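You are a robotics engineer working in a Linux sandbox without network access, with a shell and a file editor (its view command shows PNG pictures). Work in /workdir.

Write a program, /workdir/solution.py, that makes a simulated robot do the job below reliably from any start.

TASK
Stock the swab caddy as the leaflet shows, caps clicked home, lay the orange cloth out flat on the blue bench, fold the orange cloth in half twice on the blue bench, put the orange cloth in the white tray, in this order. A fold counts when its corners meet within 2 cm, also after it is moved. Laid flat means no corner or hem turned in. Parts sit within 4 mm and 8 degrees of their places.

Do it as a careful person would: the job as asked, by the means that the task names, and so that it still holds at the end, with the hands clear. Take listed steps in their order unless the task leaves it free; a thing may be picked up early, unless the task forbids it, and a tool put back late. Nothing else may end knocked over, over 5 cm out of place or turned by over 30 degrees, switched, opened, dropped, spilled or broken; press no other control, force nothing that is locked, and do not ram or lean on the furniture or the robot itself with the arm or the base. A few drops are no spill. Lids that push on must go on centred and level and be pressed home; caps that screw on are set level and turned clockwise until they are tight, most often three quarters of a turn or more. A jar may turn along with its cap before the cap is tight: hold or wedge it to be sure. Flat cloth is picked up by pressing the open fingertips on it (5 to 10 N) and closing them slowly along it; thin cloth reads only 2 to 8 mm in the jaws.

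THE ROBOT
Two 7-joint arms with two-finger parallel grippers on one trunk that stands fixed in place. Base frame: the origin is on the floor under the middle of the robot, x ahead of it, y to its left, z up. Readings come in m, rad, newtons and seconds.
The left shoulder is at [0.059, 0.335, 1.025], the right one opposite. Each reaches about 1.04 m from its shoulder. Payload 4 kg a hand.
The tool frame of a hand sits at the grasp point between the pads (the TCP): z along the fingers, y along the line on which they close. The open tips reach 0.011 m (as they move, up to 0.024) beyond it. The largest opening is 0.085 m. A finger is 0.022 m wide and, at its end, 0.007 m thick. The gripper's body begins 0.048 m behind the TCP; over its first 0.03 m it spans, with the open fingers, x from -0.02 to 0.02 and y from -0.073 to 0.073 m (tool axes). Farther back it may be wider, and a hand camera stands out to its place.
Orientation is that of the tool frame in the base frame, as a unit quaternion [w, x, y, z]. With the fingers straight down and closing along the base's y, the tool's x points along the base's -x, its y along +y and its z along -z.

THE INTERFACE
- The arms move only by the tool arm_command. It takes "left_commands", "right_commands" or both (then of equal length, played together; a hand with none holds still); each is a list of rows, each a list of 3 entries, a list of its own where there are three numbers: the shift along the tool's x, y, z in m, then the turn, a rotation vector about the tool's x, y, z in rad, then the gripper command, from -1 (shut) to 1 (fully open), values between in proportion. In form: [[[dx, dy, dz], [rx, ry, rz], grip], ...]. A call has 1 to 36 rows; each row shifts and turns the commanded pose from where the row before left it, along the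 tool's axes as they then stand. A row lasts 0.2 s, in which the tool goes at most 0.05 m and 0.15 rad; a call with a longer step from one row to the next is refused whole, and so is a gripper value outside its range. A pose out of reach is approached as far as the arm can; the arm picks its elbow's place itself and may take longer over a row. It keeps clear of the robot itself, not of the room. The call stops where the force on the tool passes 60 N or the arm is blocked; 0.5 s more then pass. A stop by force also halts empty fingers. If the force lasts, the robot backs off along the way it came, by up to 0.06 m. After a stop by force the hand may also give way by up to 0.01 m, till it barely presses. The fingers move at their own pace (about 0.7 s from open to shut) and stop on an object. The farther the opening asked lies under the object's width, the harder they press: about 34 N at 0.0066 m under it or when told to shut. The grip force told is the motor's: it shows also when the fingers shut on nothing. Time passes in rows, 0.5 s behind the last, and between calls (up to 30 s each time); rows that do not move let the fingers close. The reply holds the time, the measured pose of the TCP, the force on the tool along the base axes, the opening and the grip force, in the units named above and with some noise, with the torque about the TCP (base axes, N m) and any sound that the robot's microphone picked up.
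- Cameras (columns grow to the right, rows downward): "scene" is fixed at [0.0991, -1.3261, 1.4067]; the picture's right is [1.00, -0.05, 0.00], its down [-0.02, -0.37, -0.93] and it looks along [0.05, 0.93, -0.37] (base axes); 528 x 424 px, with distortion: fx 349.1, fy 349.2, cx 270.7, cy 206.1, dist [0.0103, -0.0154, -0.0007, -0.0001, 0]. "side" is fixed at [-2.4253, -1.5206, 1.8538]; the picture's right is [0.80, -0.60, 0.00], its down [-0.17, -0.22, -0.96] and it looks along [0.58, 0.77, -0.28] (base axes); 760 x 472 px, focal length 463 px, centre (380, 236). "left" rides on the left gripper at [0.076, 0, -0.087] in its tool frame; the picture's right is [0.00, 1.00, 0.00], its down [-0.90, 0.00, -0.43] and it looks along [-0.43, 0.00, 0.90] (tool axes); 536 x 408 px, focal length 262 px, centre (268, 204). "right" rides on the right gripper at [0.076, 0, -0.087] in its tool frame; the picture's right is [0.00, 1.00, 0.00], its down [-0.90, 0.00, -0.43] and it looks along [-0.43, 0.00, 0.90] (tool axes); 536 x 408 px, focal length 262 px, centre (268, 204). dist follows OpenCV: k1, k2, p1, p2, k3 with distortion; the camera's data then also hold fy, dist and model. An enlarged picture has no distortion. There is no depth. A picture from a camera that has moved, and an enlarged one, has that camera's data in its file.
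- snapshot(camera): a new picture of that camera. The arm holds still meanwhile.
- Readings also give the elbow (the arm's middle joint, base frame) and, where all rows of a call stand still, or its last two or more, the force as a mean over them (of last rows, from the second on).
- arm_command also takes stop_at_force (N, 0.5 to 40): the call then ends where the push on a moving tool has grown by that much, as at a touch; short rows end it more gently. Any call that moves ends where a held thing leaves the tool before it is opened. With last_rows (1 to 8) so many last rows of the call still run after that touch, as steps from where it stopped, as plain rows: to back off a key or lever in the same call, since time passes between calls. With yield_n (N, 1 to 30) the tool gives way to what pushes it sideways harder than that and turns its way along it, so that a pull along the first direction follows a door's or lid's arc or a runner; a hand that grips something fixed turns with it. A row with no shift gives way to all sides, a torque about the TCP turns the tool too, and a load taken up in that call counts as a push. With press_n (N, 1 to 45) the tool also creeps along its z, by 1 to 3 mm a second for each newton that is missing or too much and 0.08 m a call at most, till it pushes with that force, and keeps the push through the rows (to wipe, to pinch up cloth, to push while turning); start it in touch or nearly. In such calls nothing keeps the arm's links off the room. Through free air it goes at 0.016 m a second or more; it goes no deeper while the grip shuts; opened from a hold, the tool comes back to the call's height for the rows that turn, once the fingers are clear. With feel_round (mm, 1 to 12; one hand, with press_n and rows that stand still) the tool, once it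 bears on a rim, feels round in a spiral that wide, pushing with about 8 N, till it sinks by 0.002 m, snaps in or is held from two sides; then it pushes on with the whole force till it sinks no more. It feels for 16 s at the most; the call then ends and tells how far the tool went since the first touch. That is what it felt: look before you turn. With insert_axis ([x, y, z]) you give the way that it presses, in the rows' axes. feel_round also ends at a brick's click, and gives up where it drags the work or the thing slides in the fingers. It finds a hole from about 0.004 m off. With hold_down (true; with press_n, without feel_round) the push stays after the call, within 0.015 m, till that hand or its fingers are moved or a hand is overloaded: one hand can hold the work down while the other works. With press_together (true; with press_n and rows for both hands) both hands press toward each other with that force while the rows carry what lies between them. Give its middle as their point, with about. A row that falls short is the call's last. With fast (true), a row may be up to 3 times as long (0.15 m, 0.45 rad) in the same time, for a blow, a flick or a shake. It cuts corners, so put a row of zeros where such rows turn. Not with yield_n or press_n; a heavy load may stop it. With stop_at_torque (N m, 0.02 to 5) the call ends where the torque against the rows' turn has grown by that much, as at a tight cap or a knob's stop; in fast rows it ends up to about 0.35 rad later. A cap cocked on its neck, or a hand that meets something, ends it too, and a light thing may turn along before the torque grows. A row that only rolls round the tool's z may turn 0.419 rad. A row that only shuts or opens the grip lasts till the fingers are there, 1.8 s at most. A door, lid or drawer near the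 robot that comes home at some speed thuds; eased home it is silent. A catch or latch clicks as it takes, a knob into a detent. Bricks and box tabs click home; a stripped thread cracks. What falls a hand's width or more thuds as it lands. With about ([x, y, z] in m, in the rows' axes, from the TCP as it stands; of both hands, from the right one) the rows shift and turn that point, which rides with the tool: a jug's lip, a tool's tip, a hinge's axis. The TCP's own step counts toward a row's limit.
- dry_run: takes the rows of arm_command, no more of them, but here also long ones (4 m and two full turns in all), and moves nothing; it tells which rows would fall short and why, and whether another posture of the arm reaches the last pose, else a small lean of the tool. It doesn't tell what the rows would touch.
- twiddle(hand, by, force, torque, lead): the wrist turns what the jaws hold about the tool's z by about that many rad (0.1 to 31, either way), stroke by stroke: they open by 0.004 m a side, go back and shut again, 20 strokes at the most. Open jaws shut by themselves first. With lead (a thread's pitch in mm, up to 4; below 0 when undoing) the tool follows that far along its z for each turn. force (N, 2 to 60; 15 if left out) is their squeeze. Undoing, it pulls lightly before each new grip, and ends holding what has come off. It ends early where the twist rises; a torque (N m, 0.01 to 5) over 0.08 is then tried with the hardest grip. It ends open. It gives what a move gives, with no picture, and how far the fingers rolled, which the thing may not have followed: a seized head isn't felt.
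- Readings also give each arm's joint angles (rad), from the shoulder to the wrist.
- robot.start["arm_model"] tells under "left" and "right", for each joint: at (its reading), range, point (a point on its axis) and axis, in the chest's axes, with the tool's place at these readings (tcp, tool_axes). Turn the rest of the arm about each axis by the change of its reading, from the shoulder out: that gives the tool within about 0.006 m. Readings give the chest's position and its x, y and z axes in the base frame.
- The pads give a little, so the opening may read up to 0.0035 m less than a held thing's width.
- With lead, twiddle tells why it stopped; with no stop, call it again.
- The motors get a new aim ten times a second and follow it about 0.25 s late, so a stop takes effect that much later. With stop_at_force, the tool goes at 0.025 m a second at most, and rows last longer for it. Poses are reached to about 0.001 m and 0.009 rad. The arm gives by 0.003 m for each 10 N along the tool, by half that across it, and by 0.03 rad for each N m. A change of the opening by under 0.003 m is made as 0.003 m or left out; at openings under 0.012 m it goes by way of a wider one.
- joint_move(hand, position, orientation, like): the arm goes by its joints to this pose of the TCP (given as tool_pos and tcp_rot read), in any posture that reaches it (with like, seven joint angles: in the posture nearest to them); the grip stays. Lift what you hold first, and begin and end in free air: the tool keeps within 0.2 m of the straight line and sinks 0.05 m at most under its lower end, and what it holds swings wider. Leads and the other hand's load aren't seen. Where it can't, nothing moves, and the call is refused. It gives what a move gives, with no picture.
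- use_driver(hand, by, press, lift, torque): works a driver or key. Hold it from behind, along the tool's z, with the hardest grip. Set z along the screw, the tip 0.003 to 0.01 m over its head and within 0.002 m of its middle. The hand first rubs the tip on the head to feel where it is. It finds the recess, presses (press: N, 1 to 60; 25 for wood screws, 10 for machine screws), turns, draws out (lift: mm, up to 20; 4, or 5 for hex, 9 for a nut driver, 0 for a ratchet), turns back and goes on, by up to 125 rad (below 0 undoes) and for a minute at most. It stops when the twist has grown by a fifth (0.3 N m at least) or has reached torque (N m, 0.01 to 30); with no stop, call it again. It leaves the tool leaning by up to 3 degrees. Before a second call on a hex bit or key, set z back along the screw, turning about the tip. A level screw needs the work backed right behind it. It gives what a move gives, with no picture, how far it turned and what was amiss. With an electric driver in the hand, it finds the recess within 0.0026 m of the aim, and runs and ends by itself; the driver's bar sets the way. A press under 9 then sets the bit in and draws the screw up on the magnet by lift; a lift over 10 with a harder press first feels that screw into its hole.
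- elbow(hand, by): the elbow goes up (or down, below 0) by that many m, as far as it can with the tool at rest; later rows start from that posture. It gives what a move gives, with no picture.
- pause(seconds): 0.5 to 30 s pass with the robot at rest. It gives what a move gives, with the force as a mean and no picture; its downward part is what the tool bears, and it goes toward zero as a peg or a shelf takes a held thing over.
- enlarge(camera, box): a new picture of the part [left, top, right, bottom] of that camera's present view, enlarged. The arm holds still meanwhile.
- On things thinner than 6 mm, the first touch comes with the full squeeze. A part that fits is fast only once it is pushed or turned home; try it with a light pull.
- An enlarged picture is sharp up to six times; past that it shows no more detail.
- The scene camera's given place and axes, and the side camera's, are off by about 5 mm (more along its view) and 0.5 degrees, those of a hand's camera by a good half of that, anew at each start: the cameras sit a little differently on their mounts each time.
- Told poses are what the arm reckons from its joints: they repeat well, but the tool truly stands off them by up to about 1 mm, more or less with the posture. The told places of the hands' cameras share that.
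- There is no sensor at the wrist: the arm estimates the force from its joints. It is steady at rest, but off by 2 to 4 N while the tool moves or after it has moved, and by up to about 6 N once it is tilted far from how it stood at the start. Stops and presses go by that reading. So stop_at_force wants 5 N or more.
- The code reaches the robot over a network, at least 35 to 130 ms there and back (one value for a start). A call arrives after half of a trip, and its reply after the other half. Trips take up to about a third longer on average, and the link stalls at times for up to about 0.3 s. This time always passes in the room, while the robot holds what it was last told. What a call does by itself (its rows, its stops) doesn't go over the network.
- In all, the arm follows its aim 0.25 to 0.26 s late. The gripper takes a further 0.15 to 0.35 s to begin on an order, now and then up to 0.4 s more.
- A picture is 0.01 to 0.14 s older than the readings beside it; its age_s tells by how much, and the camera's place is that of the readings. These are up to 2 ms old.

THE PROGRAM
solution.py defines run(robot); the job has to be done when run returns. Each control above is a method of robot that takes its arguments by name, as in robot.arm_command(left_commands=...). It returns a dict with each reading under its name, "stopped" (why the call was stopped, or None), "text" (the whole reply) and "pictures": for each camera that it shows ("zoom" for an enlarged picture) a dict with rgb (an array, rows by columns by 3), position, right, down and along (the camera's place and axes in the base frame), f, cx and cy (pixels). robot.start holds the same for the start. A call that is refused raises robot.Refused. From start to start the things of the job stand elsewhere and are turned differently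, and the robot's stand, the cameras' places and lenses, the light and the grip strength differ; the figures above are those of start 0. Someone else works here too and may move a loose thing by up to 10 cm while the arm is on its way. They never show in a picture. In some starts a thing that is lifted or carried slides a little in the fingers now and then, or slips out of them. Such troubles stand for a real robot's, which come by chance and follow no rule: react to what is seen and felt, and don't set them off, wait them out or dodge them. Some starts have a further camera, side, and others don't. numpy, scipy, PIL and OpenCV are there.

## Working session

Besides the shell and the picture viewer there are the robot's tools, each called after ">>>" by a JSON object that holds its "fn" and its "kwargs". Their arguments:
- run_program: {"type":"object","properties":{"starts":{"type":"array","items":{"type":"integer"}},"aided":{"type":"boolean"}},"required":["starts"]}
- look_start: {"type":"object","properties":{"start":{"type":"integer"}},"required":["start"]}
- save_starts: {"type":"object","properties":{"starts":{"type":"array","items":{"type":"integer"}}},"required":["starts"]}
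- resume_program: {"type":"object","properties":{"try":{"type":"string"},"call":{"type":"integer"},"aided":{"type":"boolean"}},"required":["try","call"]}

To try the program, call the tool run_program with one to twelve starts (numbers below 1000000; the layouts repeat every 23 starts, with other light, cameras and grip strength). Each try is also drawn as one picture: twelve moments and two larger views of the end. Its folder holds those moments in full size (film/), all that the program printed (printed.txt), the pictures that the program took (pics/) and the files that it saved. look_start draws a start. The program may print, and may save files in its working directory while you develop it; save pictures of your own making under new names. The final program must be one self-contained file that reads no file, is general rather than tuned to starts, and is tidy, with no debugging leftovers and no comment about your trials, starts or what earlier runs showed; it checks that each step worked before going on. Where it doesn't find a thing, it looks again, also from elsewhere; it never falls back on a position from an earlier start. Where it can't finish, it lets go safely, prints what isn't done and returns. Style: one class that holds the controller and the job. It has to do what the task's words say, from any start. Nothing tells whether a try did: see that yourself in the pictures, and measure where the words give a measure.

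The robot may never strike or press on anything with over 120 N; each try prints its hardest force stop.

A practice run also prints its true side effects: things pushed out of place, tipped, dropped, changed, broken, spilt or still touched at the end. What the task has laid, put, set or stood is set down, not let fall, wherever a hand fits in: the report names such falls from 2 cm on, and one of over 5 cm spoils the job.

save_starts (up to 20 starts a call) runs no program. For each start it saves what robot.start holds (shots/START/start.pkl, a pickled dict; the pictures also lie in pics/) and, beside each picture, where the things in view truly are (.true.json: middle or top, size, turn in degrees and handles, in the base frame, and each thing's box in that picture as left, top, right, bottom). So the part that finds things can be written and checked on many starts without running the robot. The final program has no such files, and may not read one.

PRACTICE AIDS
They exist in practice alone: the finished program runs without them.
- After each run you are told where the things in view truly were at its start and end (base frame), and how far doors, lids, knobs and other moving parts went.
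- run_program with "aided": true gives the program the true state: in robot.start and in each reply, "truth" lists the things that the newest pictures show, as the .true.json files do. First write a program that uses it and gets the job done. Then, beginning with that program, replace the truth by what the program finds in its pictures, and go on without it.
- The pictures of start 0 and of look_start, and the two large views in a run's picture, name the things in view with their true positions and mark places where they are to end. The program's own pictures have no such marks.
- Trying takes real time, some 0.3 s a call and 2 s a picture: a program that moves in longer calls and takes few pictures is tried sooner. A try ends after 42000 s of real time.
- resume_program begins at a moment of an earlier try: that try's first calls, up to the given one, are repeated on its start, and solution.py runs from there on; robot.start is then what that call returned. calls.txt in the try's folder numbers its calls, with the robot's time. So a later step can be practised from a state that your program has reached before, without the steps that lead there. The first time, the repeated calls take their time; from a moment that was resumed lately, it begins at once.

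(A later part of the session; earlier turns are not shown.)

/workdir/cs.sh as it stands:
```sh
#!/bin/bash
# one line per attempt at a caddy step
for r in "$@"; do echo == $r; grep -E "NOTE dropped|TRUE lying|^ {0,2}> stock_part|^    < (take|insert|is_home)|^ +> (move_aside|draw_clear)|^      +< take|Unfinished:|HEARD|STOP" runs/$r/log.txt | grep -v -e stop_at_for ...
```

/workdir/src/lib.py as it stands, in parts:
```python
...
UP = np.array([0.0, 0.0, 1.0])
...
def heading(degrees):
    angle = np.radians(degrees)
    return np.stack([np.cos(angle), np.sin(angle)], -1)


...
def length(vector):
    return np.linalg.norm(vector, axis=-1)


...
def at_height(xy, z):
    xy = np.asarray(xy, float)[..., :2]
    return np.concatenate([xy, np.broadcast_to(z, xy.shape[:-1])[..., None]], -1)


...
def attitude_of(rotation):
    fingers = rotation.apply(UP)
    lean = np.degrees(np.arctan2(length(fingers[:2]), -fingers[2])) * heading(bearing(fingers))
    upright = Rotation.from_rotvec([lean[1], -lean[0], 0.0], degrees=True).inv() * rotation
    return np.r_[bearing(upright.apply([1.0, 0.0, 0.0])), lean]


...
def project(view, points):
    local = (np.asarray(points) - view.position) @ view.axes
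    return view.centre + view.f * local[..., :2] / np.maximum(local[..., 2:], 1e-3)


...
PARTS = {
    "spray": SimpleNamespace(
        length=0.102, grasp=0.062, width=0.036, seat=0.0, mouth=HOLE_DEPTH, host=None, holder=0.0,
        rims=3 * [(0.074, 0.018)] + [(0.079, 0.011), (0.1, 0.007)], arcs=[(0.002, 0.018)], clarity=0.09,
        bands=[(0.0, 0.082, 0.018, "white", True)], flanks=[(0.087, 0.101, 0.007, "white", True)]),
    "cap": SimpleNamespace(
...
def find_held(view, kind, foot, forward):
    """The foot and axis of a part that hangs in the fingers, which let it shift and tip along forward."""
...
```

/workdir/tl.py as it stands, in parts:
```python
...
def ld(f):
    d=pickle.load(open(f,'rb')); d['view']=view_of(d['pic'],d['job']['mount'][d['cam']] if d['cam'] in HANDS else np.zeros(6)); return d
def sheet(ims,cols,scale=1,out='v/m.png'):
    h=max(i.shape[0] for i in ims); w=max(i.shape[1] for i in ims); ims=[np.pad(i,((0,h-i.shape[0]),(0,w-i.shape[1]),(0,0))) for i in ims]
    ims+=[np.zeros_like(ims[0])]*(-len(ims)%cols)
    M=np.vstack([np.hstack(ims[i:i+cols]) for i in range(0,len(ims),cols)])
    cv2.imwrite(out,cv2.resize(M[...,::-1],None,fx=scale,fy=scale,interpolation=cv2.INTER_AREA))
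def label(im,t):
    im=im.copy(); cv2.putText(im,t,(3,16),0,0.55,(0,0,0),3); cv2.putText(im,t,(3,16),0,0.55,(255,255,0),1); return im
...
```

View /workdir/runs/073_start104/film.png

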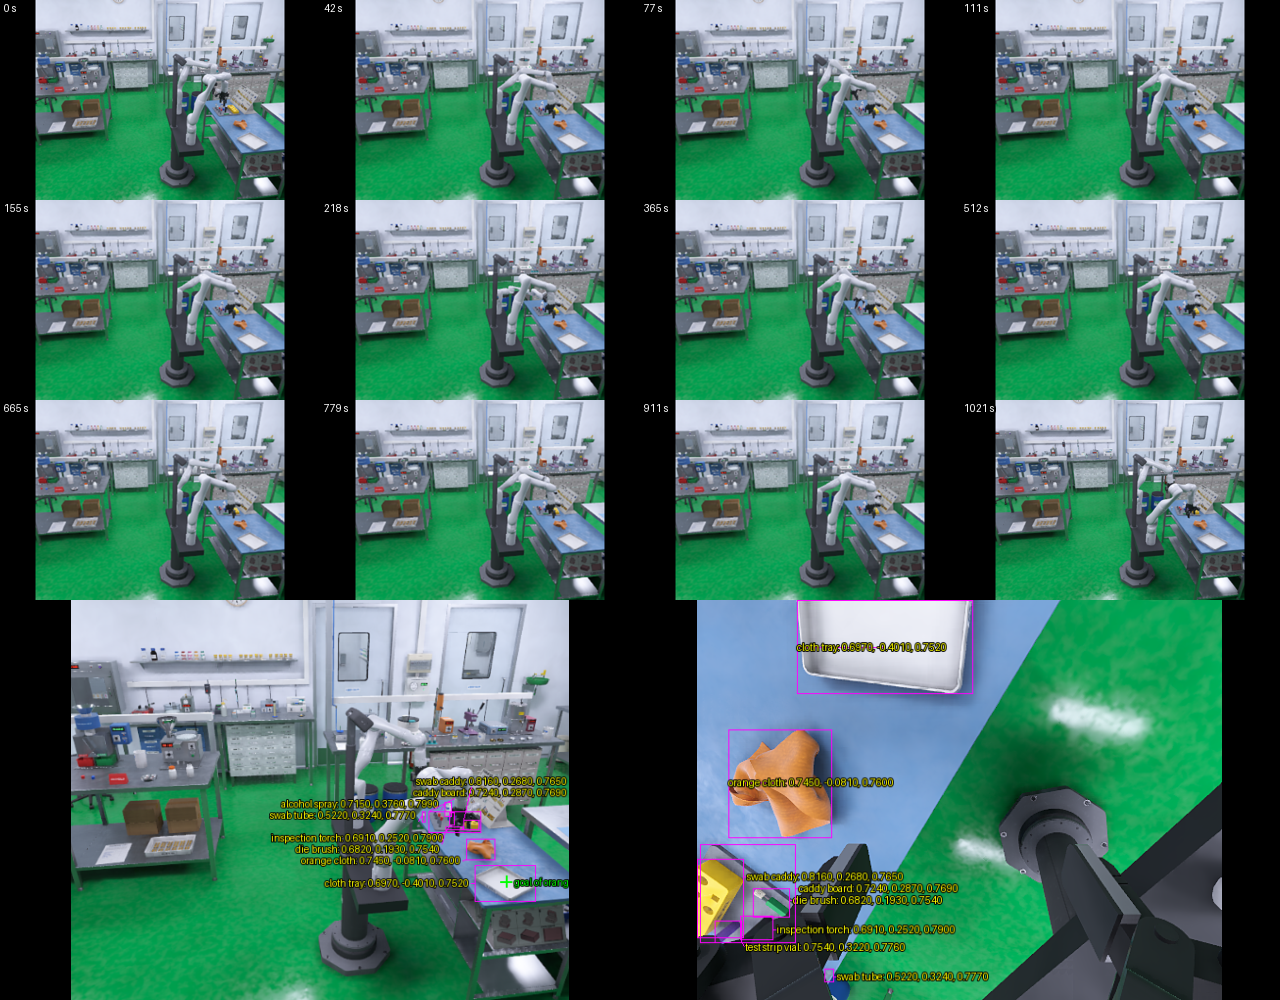

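```bash
cd /workdir && sed -i 's/\^    < (take|insert|is_home)/^ +< (insert|is_home)/' cs.sh && cat > lg.sh <<'E'
#!/bin/bash
# lg.sh RUN from to : compact log by line numbers
sed -n "$2,$3p" runs/$1/log.txt | grep -v -E "= fit_caddy|track_caddy|^ +[<>] (come_down|let_go|tell|best_hold|locate|inspect)" | sed -E 's/^ +//; s/  +/ /g; s/\{kind=//g; s/ lying=False//g; s/axis=\[0\. 0\. 1\.\]//g; s/ left//; s/stopped in row ([0-9]+) \(left hand\):/r\1/; s/the force on the tool changed.*/touch/; s/ score=/ s=/g' | cut -c1-${4:-170}
E
grep -n "stock_part" runs/073_start105/log.txt; ./lg.sh 073_start105 44 330
```

```text
44:  > stock_part left tube left tube
258:  < stock_part False
259:  > stock_part left tube left tube
364:  < stock_part True
365:  > stock_part left tube right tube
> stock_part tube left tube
> survey 0
#31 t63.5 l [0.6024, 0.2887, 1.0555] F[0.5, 0.0, 1.1] op 0.0853 
#33 pic 0033_survey
#34 t66.1 l [0.604, 0.1699, 1.0292] F[0.5, -0.1, -1.5] op 0.0853 
#36 pic 0036_survey
#37 t70.0 l [0.6054, 0.4074, 1.0288] F[0.4, -0.6, 0.8] op 0.0853 
#39 pic 0039_survey
= find_part (spray, False) spray foot=[0.6856 0.3737 0.7475]  s=0.8178}
= find_part (spray, True) spray foot=[0.6892 0.3495 0.7655] axis=[0.0599 0.9982 0. ] lying=True s=0.4879}
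= find_part (cap, False) cap foot=[0.6856 0.3112 0.7475]  s=0.8669}
= find_part (cap, True) cap foot=[0.6812 0.2948 0.761 ] axis=[0.2385 0.9711 0. ] lying=True s=0.7151}
= find_part (brush, False) brush foot=[0.6451 0.1902 0.7475]  s=0.2727}
= find_part (brush, True) brush foot=[0.6376 0.188 0.754 ] axis=[ 1. -0.0028 0. ] lying=True s=0.9128}
= find_part (swab, False) swab foot=[0.5986 0.2552 0.7475]  s=0.976}
= find_part (swab, True) swab foot=[0.5718 0.1535 0.7565] axis=[0.2549 0.967 0. ] lying=True s=0.4596}
= find_part (swab, False) swab foot=[0.6036 0.2022 0.7475]  s=0.9642}
= find_part (swab, True) swab foot=[0.5591 0.2062 0.7485] axis=[ 0.4634 -0.8861 0. ] lying=True s=0.4226}
= find_part (vial, False) vial foot=[0.7341 0.3292 0.7475]  s=0.8173}
= find_part (vial, True) vial foot=[0.7205 0.2977 0.759 ] axis=[0.3818 0.9243 0. ] lying=True s=0.2762}
= find_part (torch, False) torch foot=[0.6851 0.2487 0.7475]  s=0.677}
= find_part (torch, True) torch foot=[0.7234 0.3164 0.761 ] axis=[ 0.9087 -0.4174 0. ] lying=True s=0.325}
= find_part (tube, False) tube foot=[0.6006 0.3742 0.7475]  s=0.7623}
= find_part (tube, True) tube foot=[0.5697 0.4107 0.756 ] axis=[ 0.499 -0.8666 0. ] lying=True s=0.3942}
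= find_part (tube, False) tube foot=[0.5996 0.3237 0.7475]  s=0.7345}
= find_part (tube, True) tube foot=[0.5422 0.3137 0.756 ] axis=[ 0.9948 -0.1014 0. ] lying=True s=0.307}
< survey None
> transfer tube foot=[0.6006 0.3742 0.7475]  s=0.7623} left tube
> plan_transfer tube foot=[0.6006 0.3742 0.7475]  s=0.7623} [0.8244 0.3045 0.7535] <(28, 4)>
< plan_transfer ([-0.0792 20. -0.0277], [-0.0792 20. -0.0277])
> take tube foot=[0.6006 0.3742 0.7475]  s=0.7623} [-0.0792 20. -0.0277]
#40 t76.0 l [0.5948, 0.375, 0.8992] F[1.6, -0.8, 1.1] op 0.0289 
> sight tube foot=[0.6006 0.3742 0.7475]  s=0.7623}
#42 pic 0042_sight
= find_rim (tube) [0.6004 0.3744 0.7475]
< sight True
#43 t77.9 l [0.5964, 0.3743, 0.9] F[1.1, -0.1, 0.9] op 0.0289 
#44 t80.0 l [0.5958, 0.3743, 0.864] F[0.7, -0.5, 2.3] op 0.0289 stop_at_force=6 
> sight tube foot=[0.6004 0.3744 0.7475]  s=0.7623}
#46 pic 0046_sight
= find_rim (tube) [0.6001 0.3743 0.7475]
< sight True
#47 t82.0 l [0.5959, 0.3744, 0.8641] F[0.7, -0.5, 2.3] op 0.0289 
#48 t84.3 l [0.5959, 0.374, 0.8212] F[2.1, 0.2, 0.5] op 0.0289 stop_at_force=6 
> sight tube foot=[0.6001 0.3743 0.7475]  s=0.7623}
#50 pic 0050_sight
= find_rim (tube) [0.6003 0.3742 0.7475]
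< sight True
#51 t86.3 l [0.596, 0.3737, 0.8217] F[2.1, -0.4, -0.1] op 0.0289 
#52 t87.4 l [0.5963, 0.3742, 0.8221] F[2.1, -0.3, 0.4] op 0.0169 
< take True
> insert tube foot=[0.6003 0.3742 0.7475]  s=0.7623} left tube [-0.0792 20. -0.0277]
> carry tube foot=[0.6003 0.3742 0.7475]  s=0.7623} [0.8064 0.3045 0.7935] [-0.0792 20. -0.0277]
#53 t91.4 l [0.8024, 0.305, 0.867] F[0.4, -0.9, 0.1] op 0.0169 
< carry True
> aim tube foot=[0.6003 0.3742 0.7475]  s=0.7623} left tube [-0.0792 20. -0.0277]
#55 pic 0055_aim
#57 pic 0057_aim
= find_rim (tube) [0.8125 0.3049 0.7927]
= find_held (tube) ([0.8165 0.3049 0.7928], [-0.0523 0.0003 0.9986])
< aim ([0.814 0.3045 0.8288], [-0.0698 17.0373 -0.075 ])
#58 t94.5 l [0.8143, 0.3044, 0.8688] F[0.3, 0.1, 0.7] op 0.0169 
#59 t95.4 l [0.8143, 0.3051, 0.869] F[0.5, -1.3, -0.3] op 0.0169 
#60 t97.1 l [0.8144, 0.3046, 0.8558] F[1.5, 0.0, 1.6] op 0.0169 stop_at_force=6 STOP r5 touch
#61 t98.5 l [0.8134, 0.3049, 0.856] F[0.9, 0.2, 1.6] op 0.0169 stop_at_force=11 STOP r4 touch
#62 t99.3 l [0.8129, 0.3051, 0.8677] F[1.1, 0.1, 0.4] op 0.0169 
> carry tube foot=[0.6003 0.3749 0.7475]  s=0.7623} [0.8063 0.3048 0.7935] [-0.0792 20. -0.0277]
#63 t100.9 l [0.7925, 0.3041, 0.8694] F[0.5, -0.2, 0.2] op 0.0169 
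< carry True
> aim tube foot=[0.6003 0.3749 0.7475]  s=0.7623} left tube [-0.0792 20. -0.0277]
#65 pic 0065_aim
#67 pic 0067_aim
= find_rim (tube) [0.8104 0.3042 0.7941]
= find_held (tube) ([0.7923 0.3042 0.7964], [ 0.2419 -0.0005 0.9703])
< aim ([0.8073 0.3049 0.8241], [-0.0825 33.6768 -0.0293])
#68 t104.3 l [0.8074, 0.3045, 0.8646] F[1.1, -0.7, 1.4] op 0.0169 
#69 t105.0 l [0.8073, 0.3053, 0.8636] F[2.0, -1.3, 0.7] op 0.0169 
#70 t106.6 l [0.8072, 0.3051, 0.8517] F[0.3, -1.8, 0.8] op 0.0169 stop_at_force=6 STOP r5 touch
#71 t107.9 l [0.8072, 0.3052, 0.8516] F[-1.2, -1.8, 2.4] op 0.0169 stop_at_force=11 STOP r3 touch
#72 t108.6 l [0.8072, 0.3058, 0.8638] F[1.5, 1.1, 0.2] op 0.0169 
> carry tube foot=[0.6005 0.3749 0.7475]  s=0.7623} [0.8066 0.3048 0.7935] [-0.0792 20. -0.0277]
#73 t110.4 l [0.8069, 0.3046, 0.8664] F[0.8, -1.2, 0.2] op 0.0169 
< carry True
> aim tube foot=[0.6005 0.3749 0.7475]  s=0.7623} left tube [-0.0792 20. -0.0277]
#75 pic 0075_aim
#77 pic 0077_aim
= find_rim (tube) [0.8253 0.3044 0.7915]
= find_held (tube) ([0.8237 0.3044 0.7915], [0.0218 0. 0.9998])
< aim ([0.8062 0.3048 0.8279], [-0.1189 21.1734 0.186 ])
#78 t113.5 l [0.8075, 0.305, 0.8674] F[1.7, -1.6, -0.4] op 0.0169 
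#79 t114.3 l [0.8076, 0.3049, 0.8686] F[0.7, -0.8, 0.0] op 0.0169 
#80 t115.9 l [0.8081, 0.305, 0.8559] F[1.8, 0.6, 1.5] op 0.0169 stop_at_force=6 STOP r5 touch
#81 t117.2 l [0.8088, 0.3038, 0.8559] F[1.8, 1.4, 1.9] op 0.0169 stop_at_force=11 STOP r4 touch
#82 t117.9 l [0.8076, 0.3046, 0.8673] F[1.0, 0.8, 0.4] op 0.0169 
> carry tube foot=[0.6009 0.375 0.7475]  s=0.7623} [0.8068 0.3047 0.7935] [-0.0792 20. -0.0277]
#83 t120.1 l [0.7903, 0.3037, 0.8685] F[1.3, -1.1, 1.5] op 0.0169 
< carry True
> aim tube foot=[0.6009 0.375 0.7475]  s=0.7623} left tube [-0.0792 20. -0.0277]
#85 pic 0085_aim
#87 pic 0087_aim
= find_rim (tube) [0.8091 0.3039 0.7936]
= find_held (tube) ([0.7897 0.3039 0.7962], [ 0.2588 -0.0005 0.9659])
< aim ([0.8069 0.3045 0.8235], [-0.1014 34.8639 0.0669])
#88 t123.4 l [0.8054, 0.3039, 0.8626] F[0.4, -0.5, 0.7] op 0.0169 
#89 t124.9 l [0.8054, 0.3065, 0.8641] F[1.3, 0.1, 0.9] op 0.0169 
#90 t126.7 l [0.8053, 0.3052, 0.8487] F[0.3, -0.3, 1.8] op 0.0169 stop_at_force=6 STOP r6 touch
#91 t128.0 l [0.8053, 0.3054, 0.8487] F[0.8, 1.0, 0.8] op 0.0169 stop_at_force=11 STOP r4 touch
#92 t128.9 l [0.8054, 0.3055, 0.8627] F[2.1, 0.5, 0.6] op 0.0169 
> carry tube foot=[0.6007 0.3749 0.7475]  s=0.7623} [0.8067 0.3047 0.7935] [-0.0792 20. -0.0277]
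#93 t130.7 l [0.8076, 0.3044, 0.8665] F[0.3, 0.7, 1.5] op 0.0169 
< carry True
> aim tube foot=[0.6007 0.3749 0.7475]  s=0.7623} left tube [-0.0792 20. -0.0277]
#95 pic 0095_aim
#97 pic 0097_aim
= find_rim (tube) [0.8267 0.3049 0.7915]
= find_held (tube) ([0.8423 0.3049 0.7931], [-0.2079 0. 0.9781])
< aim ([0.8061 0.3045 0.8323], [-0.0593 8.0121 -0.1223])
#98 t134.9 l [0.8059, 0.3073, 0.8722] F[0.7, -1.2, 0.1] op 0.0169 
#99 t136.4 l [0.806, 0.3047, 0.8717] F[1.6, -0.4, 0.6] op 0.0169 
#100 t138.2 l [0.8062, 0.3055, 0.8545] F[0.3, -1.0, 1.8] op 0.0169 stop_at_force=6 STOP r6 touch
#101 t139.5 l [0.8061, 0.3054, 0.8545] F[0.0, -0.8, 1.4] op 0.0169 stop_at_force=11 STOP r4 touch
#102 t140.6 l [0.8061, 0.305, 0.8725] F[0.9, 0.5, 0.4] op 0.0169 
> carry tube foot=[0.6011 0.3753 0.7475]  s=0.7623} [0.807 0.3048 0.7935] [-0.0792 20. -0.0277]
#103 t142.6 l [0.7726, 0.3044, 0.8656] F[0.9, 0.8, 0.7] op 0.0169 
< carry True
> aim tube foot=[0.6011 0.3753 0.7475]  s=0.7623} left tube [-0.0792 20. -0.0277]
#105 pic 0105_aim
#107 pic 0107_aim
= find_rim (tube) None
= find_held (tube) ([0.7918 0.3047 0.7911], [0. 0. 1.])
< aim ([0.8058 0.3043 0.8283], [-0.0991 20.036 0.0805])
#108 t145.7 l [0.8052, 0.3028, 0.8687] F[1.1, -0.1, -0.1] op 0.0169 
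#109 t146.5 l [0.8064, 0.3036, 0.8685] F[1.7, 0.2, 0.5] op 0.0169 
#110 t148.2 l [0.8061, 0.303, 0.8541] F[0.2, -0.5, 1.6] op 0.0169 stop_at_force=6 STOP r6 touch
#111 t149.5 l [0.8066, 0.3028, 0.8541] F[1.1, 0.5, 0.1] op 0.0169 stop_at_force=11 STOP r4 touch
#112 t150.4 l [0.8064, 0.3022, 0.8682] F[0.5, -0.6, 0.4] op 0.0169 
> carry tube foot=[0.6009 0.3746 0.7475]  s=0.7623} [0.8069 0.3046 0.7935] [-0.0792 20. -0.0277]
#113 t152.0 l [0.7878, 0.3053, 0.8683] F[0.9, -1.5, 0.1] op 0.0169 
< carry True
> aim tube foot=[0.6009 0.3746 0.7475]  s=0.7623} left tube [-0.0792 20. -0.0277]
#115 pic 0115_aim
#117 pic 0117_aim
= find_rim (tube) [0.8065 0.3049 0.7934]
= find_held (tube) ([0.8062 0.3049 0.7934], [ 0.0044 -0. 1. ])
< aim ([0.8063 0.3048 0.8283], [-0.0731 19.9473 -0.0607])
#118 t155.2 l [0.8084, 0.3052, 0.8681] F[0.8, -0.5, -0.6] op 0.0169 
#119 t156.0 l [0.8097, 0.3051, 0.8677] F[0.8, -1.0, 0.1] op 0.0169 
#120 t157.7 l [0.81, 0.305, 0.8541] F[-0.5, -0.3, 1.5] op 0.0169 stop_at_force=6 STOP r6 touch
#121 t159.0 l [0.8108, 0.3037, 0.8542] F[-0.5, -0.2, 2.0] op 0.0169 stop_at_force=11 STOP r4 touch
#122 t159.9 l [0.8093, 0.3035, 0.8672] F[0.9, -1.5, 0.6] op 0.0169 
> carry tube foot=[0.6009 0.3747 0.7475]  s=0.7623} [0.8069 0.3047 0.7935] [-0.0792 20. -0.0277]
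#123 t161.3 l [0.7886, 0.3054, 0.8695] F[0.8, -0.9, 0.3] op 0.0169 
< carry True
> aim tube foot=[0.6009 0.3747 0.7475]  s=0.7623} left tube [-0.0792 20. -0.0277]
#125 pic 0125_aim
#127 pic 0127_aim
= find_rim (tube) [0.8053 0.3055 0.794 ]
= find_held (tube) ([0.7866 0.3055 0.7964], [0.2504 0. 0.9681])
< aim ([0.8086 0.3046 0.8243], [-0.0603 34.1617 -0.1456])
#128 t164.7 l [0.8053, 0.304, 0.8648] F[0.2, 1.3, 0.3] op 0.0169 
#129 t165.7 l [0.8061, 0.3055, 0.8635] F[-0.4, -0.2, -0.2] op 0.0169 
#130 t167.4 l [0.8057, 0.3055, 0.8451] F[0.5, 0.7, 2.2] op 0.0169 stop_at_force=6 STOP r6 touch
#131 t168.7 l [0.8056, 0.3054, 0.8451] F[1.0, 2.0, 1.8] op 0.0169 stop_at_force=11 STOP r4 touch
#132 t169.7 l [0.8064, 0.3057, 0.8638] F[1.6, 0.2, 0.5] op 0.0169 
< insert False
> set_down tube foot=[0.6009 0.375 0.7475]  s=0.7623} [0.6009 0.375 0.7475] [-0.0792 20. -0.0277]
> carry tube foot=[0.6009 0.375 0.7475]  s=0.7623} [0.6009 0.375 0.7775] [-0.0792 20. -0.0277]
#133 t173.6 l [0.6017, 0.3751, 0.8509] F[-0.2, -0.2, 1.2] op 0.0169 
< carry True
#134 t175.1 l [0.6031, 0.375, 0.8405] F[-0.3, -0.5, 3.0] op 0.0169 stop_at_force=6 STOP r5 touch
#135 t176.3 l [0.6018, 0.3755, 0.8402] F[0.8, -0.7, 1.9] op 0.0244 
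#136 t177.4 l [0.6018, 0.3756, 0.9199] F[0.7, -1.2, 1.3] op 0.0244 
< set_down None
< transfer True
> is_home tube left tube
#137 t179.2 l [0.7434, 0.3045, 0.9052] F[0.3, -1.3, 2.0] op 0.0244 
#139 pic 0139_is_home
= find_part (tube, False) tube foot=[0.8215 0.2996 0.7535]  s=0}
< is_home False
< stock_part False
> stock_part tube left tube
> survey 0
#140 t182.2 l [0.6015, 0.2891, 1.0558] F[0.3, -1.5, -0.8] op 0.0848 
#142 pic 0142_survey
#143 t184.7 l [0.6045, 0.1705, 1.0298] F[1.5, -1.5, -0.9] op 0.0848 
#145 pic 0145_survey
#146 t188.5 l [0.6055, 0.4074, 1.0284] F[0.6, -0.8, 0.6] op 0.0848 
#148 pic 0148_survey
= find_part (spray, False) spray foot=[0.6861 0.3735 0.7475]  s=0.8052}
= find_part (spray, True) spray foot=[0.6897 0.3493 0.7655] axis=[0.0598 0.9982 0. ] lying=True s=0.4779}
= find_part (cap, False) cap foot=[0.6862 0.3112 0.7475]  s=0.8501}
= find_part (cap, True) cap foot=[0.6845 0.2923 0.761 ] axis=[0.099 0.9951 0. ] lying=True s=0.7063}
= find_part (brush, False) brush foot=[0.6452 0.1897 0.7475]  s=0.2666}
= find_part (brush, True) brush foot=[0.6381 0.1888 0.754 ] axis=[ 1. -0.0093 0. ] lying=True s=0.9118}
= find_part (swab, False) swab foot=[0.5991 0.2548 0.7475]  s=0.9697}
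= find_part (swab, True) swab foot=[0.5538 0.1619 0.7565] axis=[0.5589 0.8292 0. ] lying=True s=0.469}
= find_part (swab, False) swab foot=[0.6037 0.2022 0.7475]  s=0.9604}
= find_part (swab, True) swab foot=[0.5593 0.2057 0.7485] axis=[ 0.4613 -0.8872 0. ] lying=True s=0.4133}
= find_part (vial, False) vial foot=[0.7347 0.3292 0.7475]  s=0.8264}
= find_part (vial, True) vial foot=[0.7213 0.2978 0.759 ] axis=[0.3848 0.923 0. ] lying=True s=0.2724}
= find_part (torch, False) torch foot=[0.6857 0.2492 0.7475]  s=0.6996}
= find_part (torch, True) torch foot=[0.7238 0.3136 0.761 ] axis=[ 0.9122 -0.4097 0. ] lying=True s=0.3516}
= find_part (tube, False) tube foot=[0.6007 0.3242 0.7475]  s=0.8332}
= find_part (tube, True) tube foot=[0.6006 0.38 0.748 ] axis=[-0.9637 -0.2671 0. ] lying=True s=0.4312}
= find_part (tube, False) tube foot=[0.5581 0.3344 0.7475]  s=0.3042}
= find_part (tube, True) tube foot=[0.5836 0.4085 0.748 ] axis=[-0.6446 -0.7645 0. ] lying=True s=0.364}
< survey None
> transfer tube foot=[0.6007 0.3242 0.7475]  s=0.8332} left tube
> plan_transfer tube foot=[0.6007 0.3242 0.7475]  s=0.8332} [0.825 0.3041 0.7535] <(27, 4)>
< plan_transfer ([-0.103 20. -0.0359], [-0.103 20. -0.0359])
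> take tube foot=[0.6007 0.3242 0.7475]  s=0.8332} [-0.103 20. -0.0359]
#149 t192.7 l [0.5968, 0.3255, 0.9] F[2.2, -0.4, 0.2] op 0.0291 
> sight tube foot=[0.6007 0.3242 0.7475]  s=0.8332}
#151 pic 0151_sight
= find_rim (tube) [0.6005 0.3244 0.7475]
< sight True
#152 t195.4 l [0.5962, 0.3256, 0.8997] F[1.9, -0.6, 0.0] op 0.0291 
#153 t197.6 l [0.5959, 0.325, 0.8639] F[0.1, -0.9, 0.6] op 0.0291 stop_at_force=6 
> sight tube foot=[0.6005 0.3244 0.7475]  s=0.8332}
#155 pic 0155_sight
= find_rim (tube) [0.6006 0.3246 0.7475]
< sight True
#156 t199.5 l [0.5967, 0.3243, 0.8643] F[0.3, -0.6, 0.6] op 0.0291 
#157 t201.8 l [0.5957, 0.3243, 0.8217] F[0.5, -0.7, 1.5] op 0.0291 stop_at_force=6 
> sight tube foot=[0.6006 0.3246 0.7475]  s=0.8332}
#159 pic 0159_sight
= find_rim (tube) [0.6008 0.3243 0.7475]
< sight True
#160 t203.8 l [0.5967, 0.3248, 0.8222] F[0.9, -0.6, 1.0] op 0.0291 
#161 t205.1 l [0.5968, 0.3248, 0.8222] F[0.9, -0.6, 1.0] op 0.0169 
< take True
> insert tube foot=[0.6008 0.3243 0.7475]  s=0.8332} left tube [-0.103 20. -0.0359]
> carry tube foot=[0.6008 0.3243 0.7475]  s=0.8332} [0.807 0.3041 0.7935] [-0.103 20. -0.0359]
#162 t208.6 l [0.8025, 0.3047, 0.8684] F[1.2, 0.2, -0.5] op 0.0169 
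< carry True
> aim tube foot=[0.6008 0.3243 0.7475]  s=0.8332} left tube [-0.103 20. -0.0359]
#164 pic 0164_aim
#166 pic 0166_aim
= find_rim (tube) [0.8131 0.3041 0.7937]
= find_held (tube) ([0.7937 0.3042 0.7963], [ 0.2588 -0.0005 0.9659])
```

```bash
cd /workdir && cat > t12.py <<'E'
from tl import *
import sys
NAME={'tube':'swab tube','swab':'test swab','spray':'alcohol spray','cap':'spray cap','torch':'inspection torch','vial':'test strip vial','brush':'die brush'}
def held(d,kind):
    p=np.array(d['state']['left_tool_pos']); c=[t for t in d['truth'] or [] if t['name']==NAME[kind]]
    return min(c,key=lambda t:length(p-t['centre'])) if c else None
if __name__=='__main__':
  ims=[]
  for run,kind,ns in [('073_start105','tube',['0055_aim','0057_aim','0067_aim','0077_aim','0087_aim','0097_aim','0164_aim','0166_aim'])]:
    for n in ns:
        d=ld(f'runs/{run}/{n}.pkl'); t=held(d,kind); print(n,t,d['state']['left_tool_pos'])
        ims.append(label(d['view'].rgb,n))
  sheet(ims,3,0.75)
E
python3 t12.py
```

```text
0055_aim {'name': 'swab tube', 'centre': [0.806, 0.305, 0.831], 'size': [0.017, 0.017, 0.075], 'yaw': -91.0, 'tilt': 1, 'foot_top_z': [0.794, 0.869]} [0.8021, 0.3047, 0.8673]
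0057_aim {'name': 'swab tube', 'centre': [0.806, 0.305, 0.831], 'size': [0.017, 0.017, 0.075], 'yaw': -91.0, 'tilt': 1, 'foot_top_z': [0.794, 0.869]} [0.8022, 0.3047, 0.8675]
0067_aim {'name': 'swab tube', 'centre': [0.796, 0.304, 0.833], 'size': [0.017, 0.017, 0.075], 'yaw': -90.0, 'tilt': 1, 'foot_top_z': [0.795, 0.87]} [0.7925, 0.3043, 0.869]
0077_aim {'name': 'swab tube', 'centre': [0.81, 0.305, 0.83], 'size': [0.017, 0.017, 0.075], 'yaw': -90.0, 'tilt': 0, 'foot_top_z': [0.793, 0.868]} [0.8067, 0.3044, 0.8663]
0087_aim {'name': 'swab tube', 'centre': [0.794, 0.304, 0.832], 'size': [0.017, 0.017, 0.075], 'yaw': -90.0, 'tilt': 0, 'foot_top_z': [0.795, 0.87]} [0.7904, 0.3037, 0.8684]
0097_aim {'name': 'swab tube', 'centre': [0.81, 0.305, 0.832], 'size': [0.017, 0.017, 0.075], 'yaw': -90.0, 'tilt': 0, 'foot_top_z': [0.794, 0.869]} [0.8076, 0.3046, 0.8663]
0164_aim {'name': 'swab tube', 'centre': [0.807, 0.305, 0.832], 'size': [0.017, 0.017, 0.075], 'yaw': -90.0, 'tilt': 1, 'foot_top_z': [0.794, 0.87]} [0.8024, 0.3046, 0.8684]
0166_aim {'name': 'swab tube', 'centre': [0.807, 0.305, 0.832], 'size': [0.017, 0.017, 0.075], 'yaw': -90.0, 'tilt': 1, 'foot_top_z': [0.794, 0.869]} [0.8024, 0.3046, 0.8684]
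```

View /workdir/v/m.png

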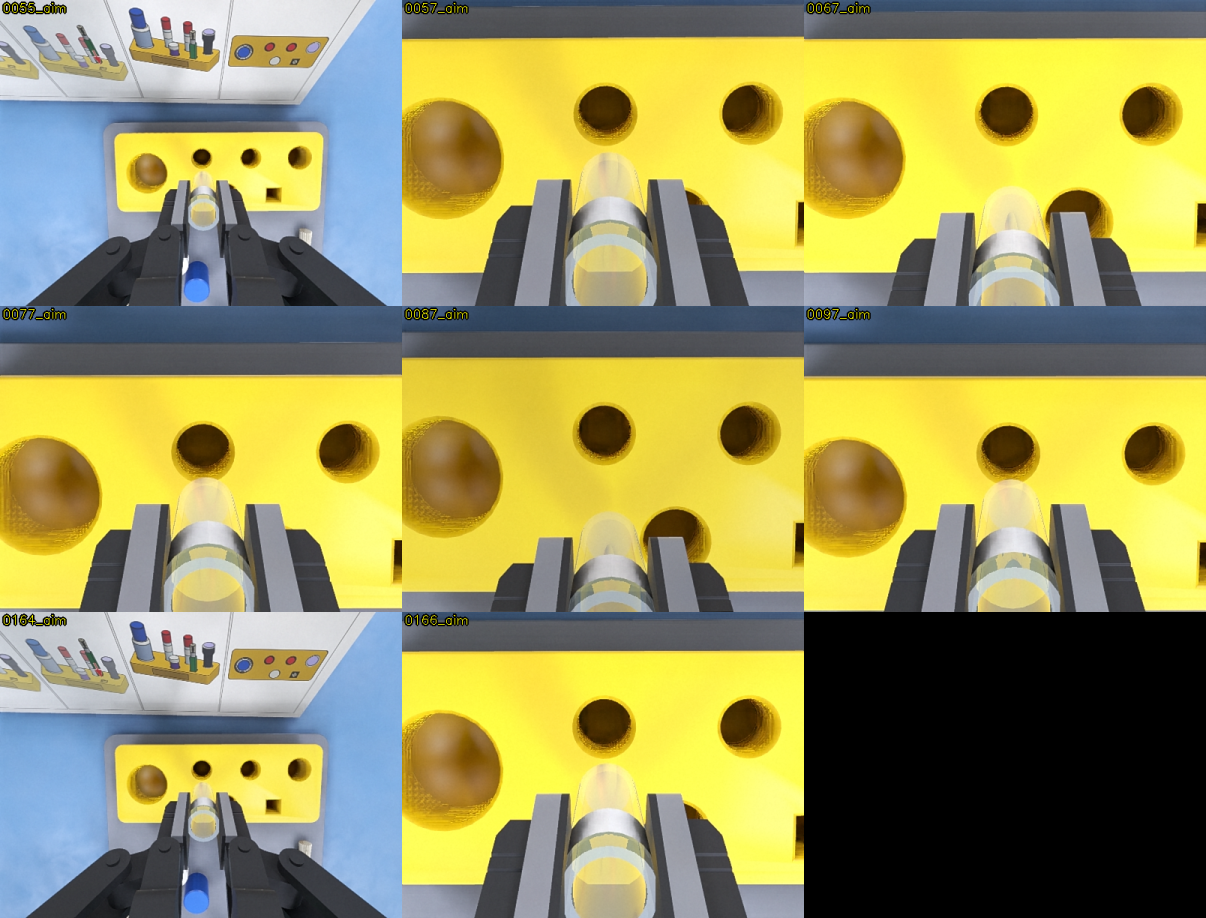

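```bash
cd /workdir && for r in 102 103 104 107 108 109; do echo "== $r"; grep -E "^  > stock_part|find_held|< insert|< is_home|< take |HEARD|left the tool|feel_round|< carry False" runs/073_start$r/log.txt | sed -E 's/^ +//; s/  +/ /g; s/.*(STOP .{0,60}).*/\1/; s/= find_held //; s/> stock_part left/\n/; s/^#.*HEARD/HEARD/; s/stopped in row [0-9]+ \(left hand\)://; s/\[[-0-9. ]+\], //' | cut -c1-50 | tr '\n' '|' | sed 's/|| /\n/g; s/^| //' | cut -c1-420; echo; done
```

```text
== 102
tube left tube|< take True|(tube) ([-0.0131 -0. 0.9999])|< insert True|< is_home True
tube right tube|< take True|(tube) ([-0.0044 0. 1. ])|< insert True|< is_home True
swab left tube|< take True|(swab) ([0. 0. 1.])|HEARD snap|< insert True|< is_home True
swab right tube|< take True|(swab) ([0.0567 0.0007 0.9984])|HEARD snap|< insert True|< is_home True
spray spray|< take True|(spray) ([0. 0. 1.])|< insert True|< is_home True
cap spray|< take True|STOP  the held thing left the tool; |< carry False|< insert False|< is_home False
cap spray|< take True|#217 t312.1 l [0.7919, 0.3553, 0.8757] F[4.6, -7.2|#224 t336.2 l [0.7926, 0.357, 0.876] F[3.2, -7.7, |#231 t360.2 l [0.7939, 0.3567, 0.8758] F[4.3, -7.5|#238 t384.7 l [0.7938, 0.3495, 0.8761] F[2.9, -2.8|#245 t408.8 l [0.7931, 0.3587, 0.8758] F[0.7, -9.0|#252 t432.8 l [0.7914, 0.3564, 0.8757] F[2.1, -7.6|#259 t456.9 l [0.7982, 0.3503, 0.8759] F[3.9, -3.1|#266 t480.9 l [0.7923, 0.3505, 0.8759] F[
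cap spray|< take True|< insert True|< is_home True|< take True|(cap) ([0.0131 0.0001 0.9999])|HEARD snap|< insert True|< is_home True
torch torch|< take True|(torch) ([0. 0. 1.])|< insert True|< is_home True
vial vial|< take True|(vial) ([0. 0. 1.])|< insert True|< is_home True
brush brush|< take True|STOP  it sank and bears again, or is|< insert True|< is_home True|

== 103
tube left tube|< take True|(tube) ([-0.0044 -0. 1. ])|< insert True|< is_home True
tube right tube|< take True|(tube) ([-0.0175 -0. 0.9998])|< insert True|< is_home True
swab left tube|< take True|(swab) ([0. 0. 1.])|HEARD snap|< insert True|< is_home True
swab right tube|< take True|(swab) ([0.1045 0.0004 0.9945])|HEARD snap|< insert True|< is_home True
spray spray|< take True|(spray) ([0.0698 0.0007 0.9976])|< insert True|< is_home True
cap spray|< take True|(cap) ([-0.0082 0.0028 1. ])|HEARD snap|< insert True|< is_home True
torch torch|< take True|(torch) ([-0.1907 -0.005 0.9816])|(torch) ([0. 0. 1.])|(torch) ([0. 0. 1.])|(torch) ([0. 0. 1.])|(torch) ([0. 0. 1.])|(torch) ([-0.2503 -0.0056 0.9681])|(torch) ([0. 0. 1.])|(torch) ([-0.2164 -0.0057 0.9763])|< insert False|< is_home False
torch torch|< take True|STOP  it sank and bears again, or is|< insert True|< is_home True
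vial vial|< take True|(vial) ([-0.0087 -0.0003 1. ])|< insert True|< is_home True
brush brush|< take True|< insert True|< is_home True|

== 104
tube left tube|< take True|(tube) ([-0.1002 -0.0006 0.995 ])|(tube) ([0.2588 0.0005 0.9659])|(tube) ([-0.0087 -0. 1. ])|(tube) ([0.2588 0.0011 0.9659])|(tube) ([0. 0. 1.])|(tube) ([0.2588 0.0016 0.9659])|(tube) ([0. 0. 1.])|(tube) ([0.2588 0.0016 0.9659])|< insert False|< is_home False
tube left tube|< take True|STOP  it sank and bears again, or is|STOP  it sank and bears again, or is|#181 t273.7 l [0.8124, 0.3158, 0.8373] F[5.9, 1.7,|STOP  it sank and bears again, or is|STOP  it sank and bears again, or is|STOP  it sank and bears again, or is|#209 t343.0 l [0.8108, 0.3167, 0.8374] F[4.8, 0.7,|STOP  it sank and bears again, or is|< insert False|< is_home False
tube left tube|< take True|STOP  it sank and bears again, or is|< insert True|< is_home True
tube right tube|< take True|(tube) ([-0.061 -0.0025 0.9981])|(tube) ([0.2587 0.0074 0.9659])|(tube) ([0.0784 0.0024 0.9969])|(tube) ([0.246 0.0095 0.9692])|(tube) ([0.0479 0.0019 0.9988])|(tube) ([-0.0044 -0.0002 1. ])|(tube) ([-0.0174 -0.0006 0.9998])|(tube) ([-0.0784 -0.0026 0.9969])|< insert False|< is_home False
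tube right tube|< take True|(tube) ([-0.0871 -0.0012 0.9962])|(tube) ([0.2588 0.0047 0.9659])|(tube) ([0.0393 0.0007 0.9992])|(tube) ([-0.0131 -0.0002 0.9999])|(tube) ([0. 0. 1.])|(tube) ([0. 0. 1.])|(tube) ([0.0044 0.0001 1. ])|(tube) ([-0.0218 -0.0004 0.9998])|< insert False|< is_home False
tube right tube|< take True|(tube) ([-0.1262 -0.0026 0.992 ])|(tube) ([0.1693 0.0031 0.9856])|(tube) ([0. 0. 1.])|(tube) ([0.2588 0.0021 0.9659])|(tube) ([0.0741 0.0015 0.9973])|(tube) ([-0.1951 -0.0024 0.9808])|(tube) ([0. 0. 1.])|(tube) ([-0.0044 -0. 1. ])|< insert False|< is_home False
tube right tube
tube right tube|< take True|(tube) ([-0.1089 0. 0.9941])|(tube) ([0.2588 0.0016 0.9659])|(tube) ([0. 0. 1.])|(tube) ([-0.0305 -0.0002 0.9995])|(tube) ([0. 0. 1.])|(tube) ([-0.0698 -0.0008 0.9976])|(tube) ([0.0218 0.0002 0.9998])|(tube) ([-0.0872 -0.0009 0.9962])|< insert False|< is_home False
tube right tube|

== 107
tube left tube|< take True|(tube) ([-0.0262 -0.0001 0.9997])|< insert True|< is_home True
tube right tube|< take True|STOP  the held thing left the tool; |< carry False|< insert False|< is_home False
tube right tube|< take True
tube right tube|< take True|< insert True|< is_home True
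swab left tube|< take True|(swab) ([0.0044 0. 1. ])|HEARD snap|< insert True|< is_home True
swab right tube|< take True|(swab) ([0.0654 0.0008 0.9979])|HEARD snap|< insert True|< is_home True
spray spray|< take True|(spray) ([0.0567 0.0006 0.9984])|< insert True|< is_home True
cap spray|< take True|(cap) ([0. 0. 1.])|STOP  the force on the tool changed |< insert True|< is_home True
torch torch|< take True|(torch) ([0.0044 0.0001 1. ])|< insert True|< is_home True
vial vial|< take True|(vial) ([0. 0. 1.])|< insert True|< is_home True
brush brush|< take True|STOP  the held thing left the tool; |< carry False|< insert False|< is_home False
brush brush|< take True|< insert True|< is_home True|

== 108
tube left tube|< take True|(tube) ([-0.0044 -0. 1. ])|< insert True|< is_home True
tube right tube|< take True|(tube) ([0. 0. 1.])|< insert True|< is_home True
swab left tube|< take True|(swab) ([0.0044 0. 1. ])|HEARD snap|< insert True|< is_home True
swab right tube|< take True|(swab) ([0.0654 0.0007 0.9979])|HEARD snap|< insert True|< is_home True
spray spray|< take True|(spray) ([0.0523 0.0011 0.9986])|< insert True|< is_home True
cap spray|< take True|(cap) ([0. 0. 1.])|HEARD snap|< insert True|< is_home True
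torch torch|< take True|(torch) ([0.0044 0.0001 1. ])|< insert True|< is_home True
vial vial|< take True|(vial) ([-0.0044 -0.0001 1. ])|< insert True|< is_home True
brush brush|< take True|STOP  it sank and bears again, or is|< insert True|< is_home True|

== 109
tube left tube|< take True|(tube) ([0. 0. 1.])|< insert True|< is_home True
tube right tube|< take True|(tube) ([-0.0044 0. 1. ])|< insert True|< is_home True
swab left tube|< take True|(swab) ([0. 0. 1.])|HEARD snap|< insert True|< is_home True
swab right tube|< take True|(swab) ([0.0741 0.0011 0.9973])|HEARD snap|< insert True|< is_home True
spray spray|< take True|(spray) ([0.0044 0. 1. ])|< insert True|< is_home True
cap spray|< take True|(cap) ([-0.0041 0.0015 1. ])|HEARD snap|< insert True|< is_home True
torch torch|< take True|(torch) ([0.0218 0.0002 0.9998])|< insert True|< is_home True
vial vial|< take True|(vial) ([0.0044 0.0001 1. ])|< insert True|< is_home True
brush brush|< take True|STOP  it sank and bears again, or is|< insert True|< is_home True|
```

```bash
cd /workdir && cat > t13.py <<'E'
from t12 import *
import re
def aims(pat):
    for f in sorted(glob.glob(f'runs/{pat}/log.txt')):
        L=open(f).read()
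        for m in re.finditer(r'> insert left \{kind=(\w+) [^\n]*lying=False(.*?)< insert (\w+)',L,re.S):
            ps=re.findall(r'pic (\d+_aim)',m[2])
            if len(ps)>=2: yield f[:-8],m[1],ps,m[3]
if __name__=='__main__':
  rows={}
  for pat in ['065*','066*','069*','07*']:
    for run,kind,ps,ok in aims(pat):
        d=ld(f'{run}/{ps[1]}.pkl'); t=held(d,kind)
        if t is None: continue
        w,x,y,z=d['state']['left_tcp_rot']; Rr=Rotation.from_quat([x,y,z,w]); H=d['job']['held']
        foot=d['state']['left_tool_pos']+Rr.apply(H[0]); ax=Rr.apply(H[1]); part=PARTS[kind]
        nom=foot+part.length/2*ax; top=foot+part.length*ax; fw=at_height(heading(attitude_of(Rr)[0]),0.)
        f2,a2=find_held(d['view'],kind,top-part.length*UP,fw)
        e=1000*(np.array(t['centre'])-nom); e2=1000*(np.array(t['centre'])-(f2+part.length/2*a2))
        bottom=project(d['view'],top-part.width/2*fw)[1]
        rows.setdefault(kind,[]).append((run[5:],ps[1][:4],len(ps)//2,ok,e,t.get('tilt',0),e2,np.degrees(a2@fw),bottom))
  for k,R in rows.items():
    E=np.array([r[4] for r in R]); E2=np.array([r[6] for r in R])
    print(k,len(R),'nominal err med',np.median(E,0),'sd',E.std(0),'| est err med',np.median(E2,0),'sd',E2.std(0),'rim bottom row',np.round(np.median([r[8] for r in R])))
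    for r in R:
        if r[2]>1 or np.abs(r[4]-np.median(E,0)).max()>2.5 or np.abs(r[6]-np.median(E2,0)).max()>2.5 or (r[5]>2 and k!='swab'): print('   ',*r[:4],np.round(r[4]),'tilt',r[5],'est',np.round(r[6]),'%.0f'%r[7])
E
python3 t13.py
```

```text
tube 67 nominal err med [-0.045 -0.065  0.501] sd [0.697 0.584 0.809] | est err med [-0.2   -0.299  0.498] sd [3.093 0.832 0.82 ] rim bottom row 385.0
    065_start18 0057 2 True [0. 1. 0.] tilt 0 est [-0.  0.  0.] -1
    065_start18 0093 2 True [-1. -0.  0.] tilt 1 est [-0.  0.  0.] -0
    065_start3 0057 2 True [0. 1. 0.] tilt 1 est [0. 1. 0.] -0
    066_start4 0087 8 False [-1. -0.  0.] tilt 0 est [-1. -0.  0.] -1
    066_start6 0083 2 True [ 0. -0.  1.] tilt 1 est [-0.  1.  1.] -0
    072_start9 0057 1 True [-1. -1. -2.] tilt 1 est [-1. -3. -2.] 0
    072_start9 0083 1 True [-0. -2. -2.] tilt 1 est [-1. -4. -2.] -0
    073_start100 0084 2 True [-1. -1.  2.] tilt 0 est [-0. -1.  2.] 0
    073_start104 0057 8 False [-1. -1. -0.] tilt 0 est [-10.  -1.  -0.] -2
    073_start104 0274 8 False [-0.  0. -0.] tilt 1 est [-9. -1. -0.] -3
    073_start104 0383 8 False [-1.  0.  0.] tilt 1 est [-12.  -0.  -0.] -6
    073_start104 0492 8 False [-1. -0.  0.] tilt 0 est [-13.  -2.  -0.] -7
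    073_start104 0644 8 False [-0.  0.  0.] tilt 0 est [-11.  -1.  -0.] -6
    073_start105 0057 8 False [-0.  0.  1.] tilt 1 est [-9.  0.  1.] -3
    073_start105 0166 2 True [0. 1. 1.] tilt 1 est [ 4.  1. -0.] 15
    073_start109 0057 1 True [-4. -0.  0.] tilt 0 est [-2. -1.  0.] -0
swab 49 nominal err med [-1.914  0.705  0.634] sd [1.754 0.761 0.941] | est err med [0.218 0.136 0.536] sd [0.835 0.865 0.953] rim bottom row 386.0
    065_start10 0139 2 True [-3.  1.  1.] tilt 3 est [ 4.  1. -0.] 15
    065_start22 0109 1 True [ 1.  1. -0.] tilt 1 est [ 1.  0. -0.] 0
    065_start7 0109 1 True [1. 1. 3.] tilt 1 est [ 1. -0.  3.] 0
    069_start7 0139 1 True [ 4. -1.  3.] tilt 3 est [ 2. -2.  3.] -1
    072_start9 0369 1 True [-3. -1. -1.] tilt 4 est [ 0. -4. -1.] 4
    073_start101 0110 1 True [1. 1. 2.] tilt 1 est [ 1. -0.  2.] 0
    073_start103 0109 1 True [1. 1. 1.] tilt 1 est [ 1. -1.  1.] 0
spray 24 nominal err med [-0.138 -0.18   0.334] sd [0.759 0.667 0.733] | est err med [-0.76  -0.089  0.306] sd [1.129 0.841 0.734] rim bottom row 526.0
    065_start10 0183 1 True [-1.  1.  1.] tilt 0 est [-4. -0.  0.] 3
    072_start9 0396 1 True [ 0. -1. -1.] tilt 1 est [-1. -3. -1.] -0
cap 35 nominal err med [-0.061  0.052  0.335] sd [0.603 0.553 0.849] | est err med [-0.072 -0.038  0.335] sd [0.599 0.763 0.849] rim bottom row 365.0
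    066_start3 0211 8 False [1. 0. 0.] tilt 180 est [0. 0. 0.] 0
    066_start3 0317 8 False [ 0.  0. -0.] tilt 180 est [-0.  1. -0.] -0
    066_start3 0423 8 False [-0. -0.  0.] tilt 179 est [-0.  0.  0.] 0
    066_start3 0529 8 False [-1.  0.  0.] tilt 180 est [-1.  1.  0.] 0
    066_start3 0635 8 False [-0.  0.  0.] tilt 180 est [-0.  1.  0.] -0
    066_start3 0741 8 False [ 0. -0.  0.] tilt 180 est [-1.  0.  0.] -0
    066_start3 0847 8 False [0. 1. 1.] tilt 180 est [1. 1. 1.] -0
    066_start3 0953 8 False [0. 0. 0.] tilt 180 est [0. 0. 0.] -0
    066_start3 1059 8 False [0. 1. 0.] tilt 180 est [0. 1. 0.] -0
    072_start0 0654 8 False [ 1. -0.  1.] tilt 180 est [ 0. -0.  1.] -0
    072_start0 0760 8 False [ 1. -0.  1.] tilt 179 est [ 0. -0.  1.] -1
    072_start0 0894 8 False [0. 1. 1.] tilt 180 est [-0. -0.  1.] 0
    072_start9 0422 1 True [-0. -2. -2.] tilt 0 est [-1. -3. -2.] 0
torch 20 nominal err med [-0.122 -0.207  0.362] sd [0.608 0.516 1.449] | est err med [-0.843 -0.162  0.019] sd [4.605 1.175 1.266] rim bottom row 431.0
    065_start14 0222 2 True [-0. -0.  1.] tilt 1 est [-2. -0.  1.] 1
    065_start7 0222 2 True [ 1. -0.  2.] tilt 1 est [-9. -2.  1.] -14
    069_start7 0252 2 True [ 0. -0.  2.] tilt 1 est [-10.  -1.   1.] -14
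    071_start8 0274 2 True [-0. -0.  1.] tilt 1 est [-10.  -1.  -0.] -12
    072_start9 0452 4 True [-1. -2. -1.] tilt 2 est [-2. -4. -1.] -2
    073_start101 0225 2 True [ 0. -1.  1.] tilt 1 est [-10.  -2.   0.] -13
    073_start103 0227 8 False [-0. -0.  0.] tilt 0 est [-13.   0.  -0.] -11
    073_start109 0221 1 True [-2. -1. -5.] tilt 0 est [-2. -0. -5.] 1
    073_start110 0224 3 True [-1. -0.  0.] tilt 1 est [-11.  -1.  -1.] -13
vial 18 nominal err med [-0.081 -0.027  0.636] sd [0.741 0.39  0.846] | est err med [-0.361 -0.371  0.637] sd [0.772 0.883 0.845] rim bottom row 383.0
    073_start106 0250 2 True [ 0. -1.  1.] tilt 1 est [ 0. -0.  1.] 0
```

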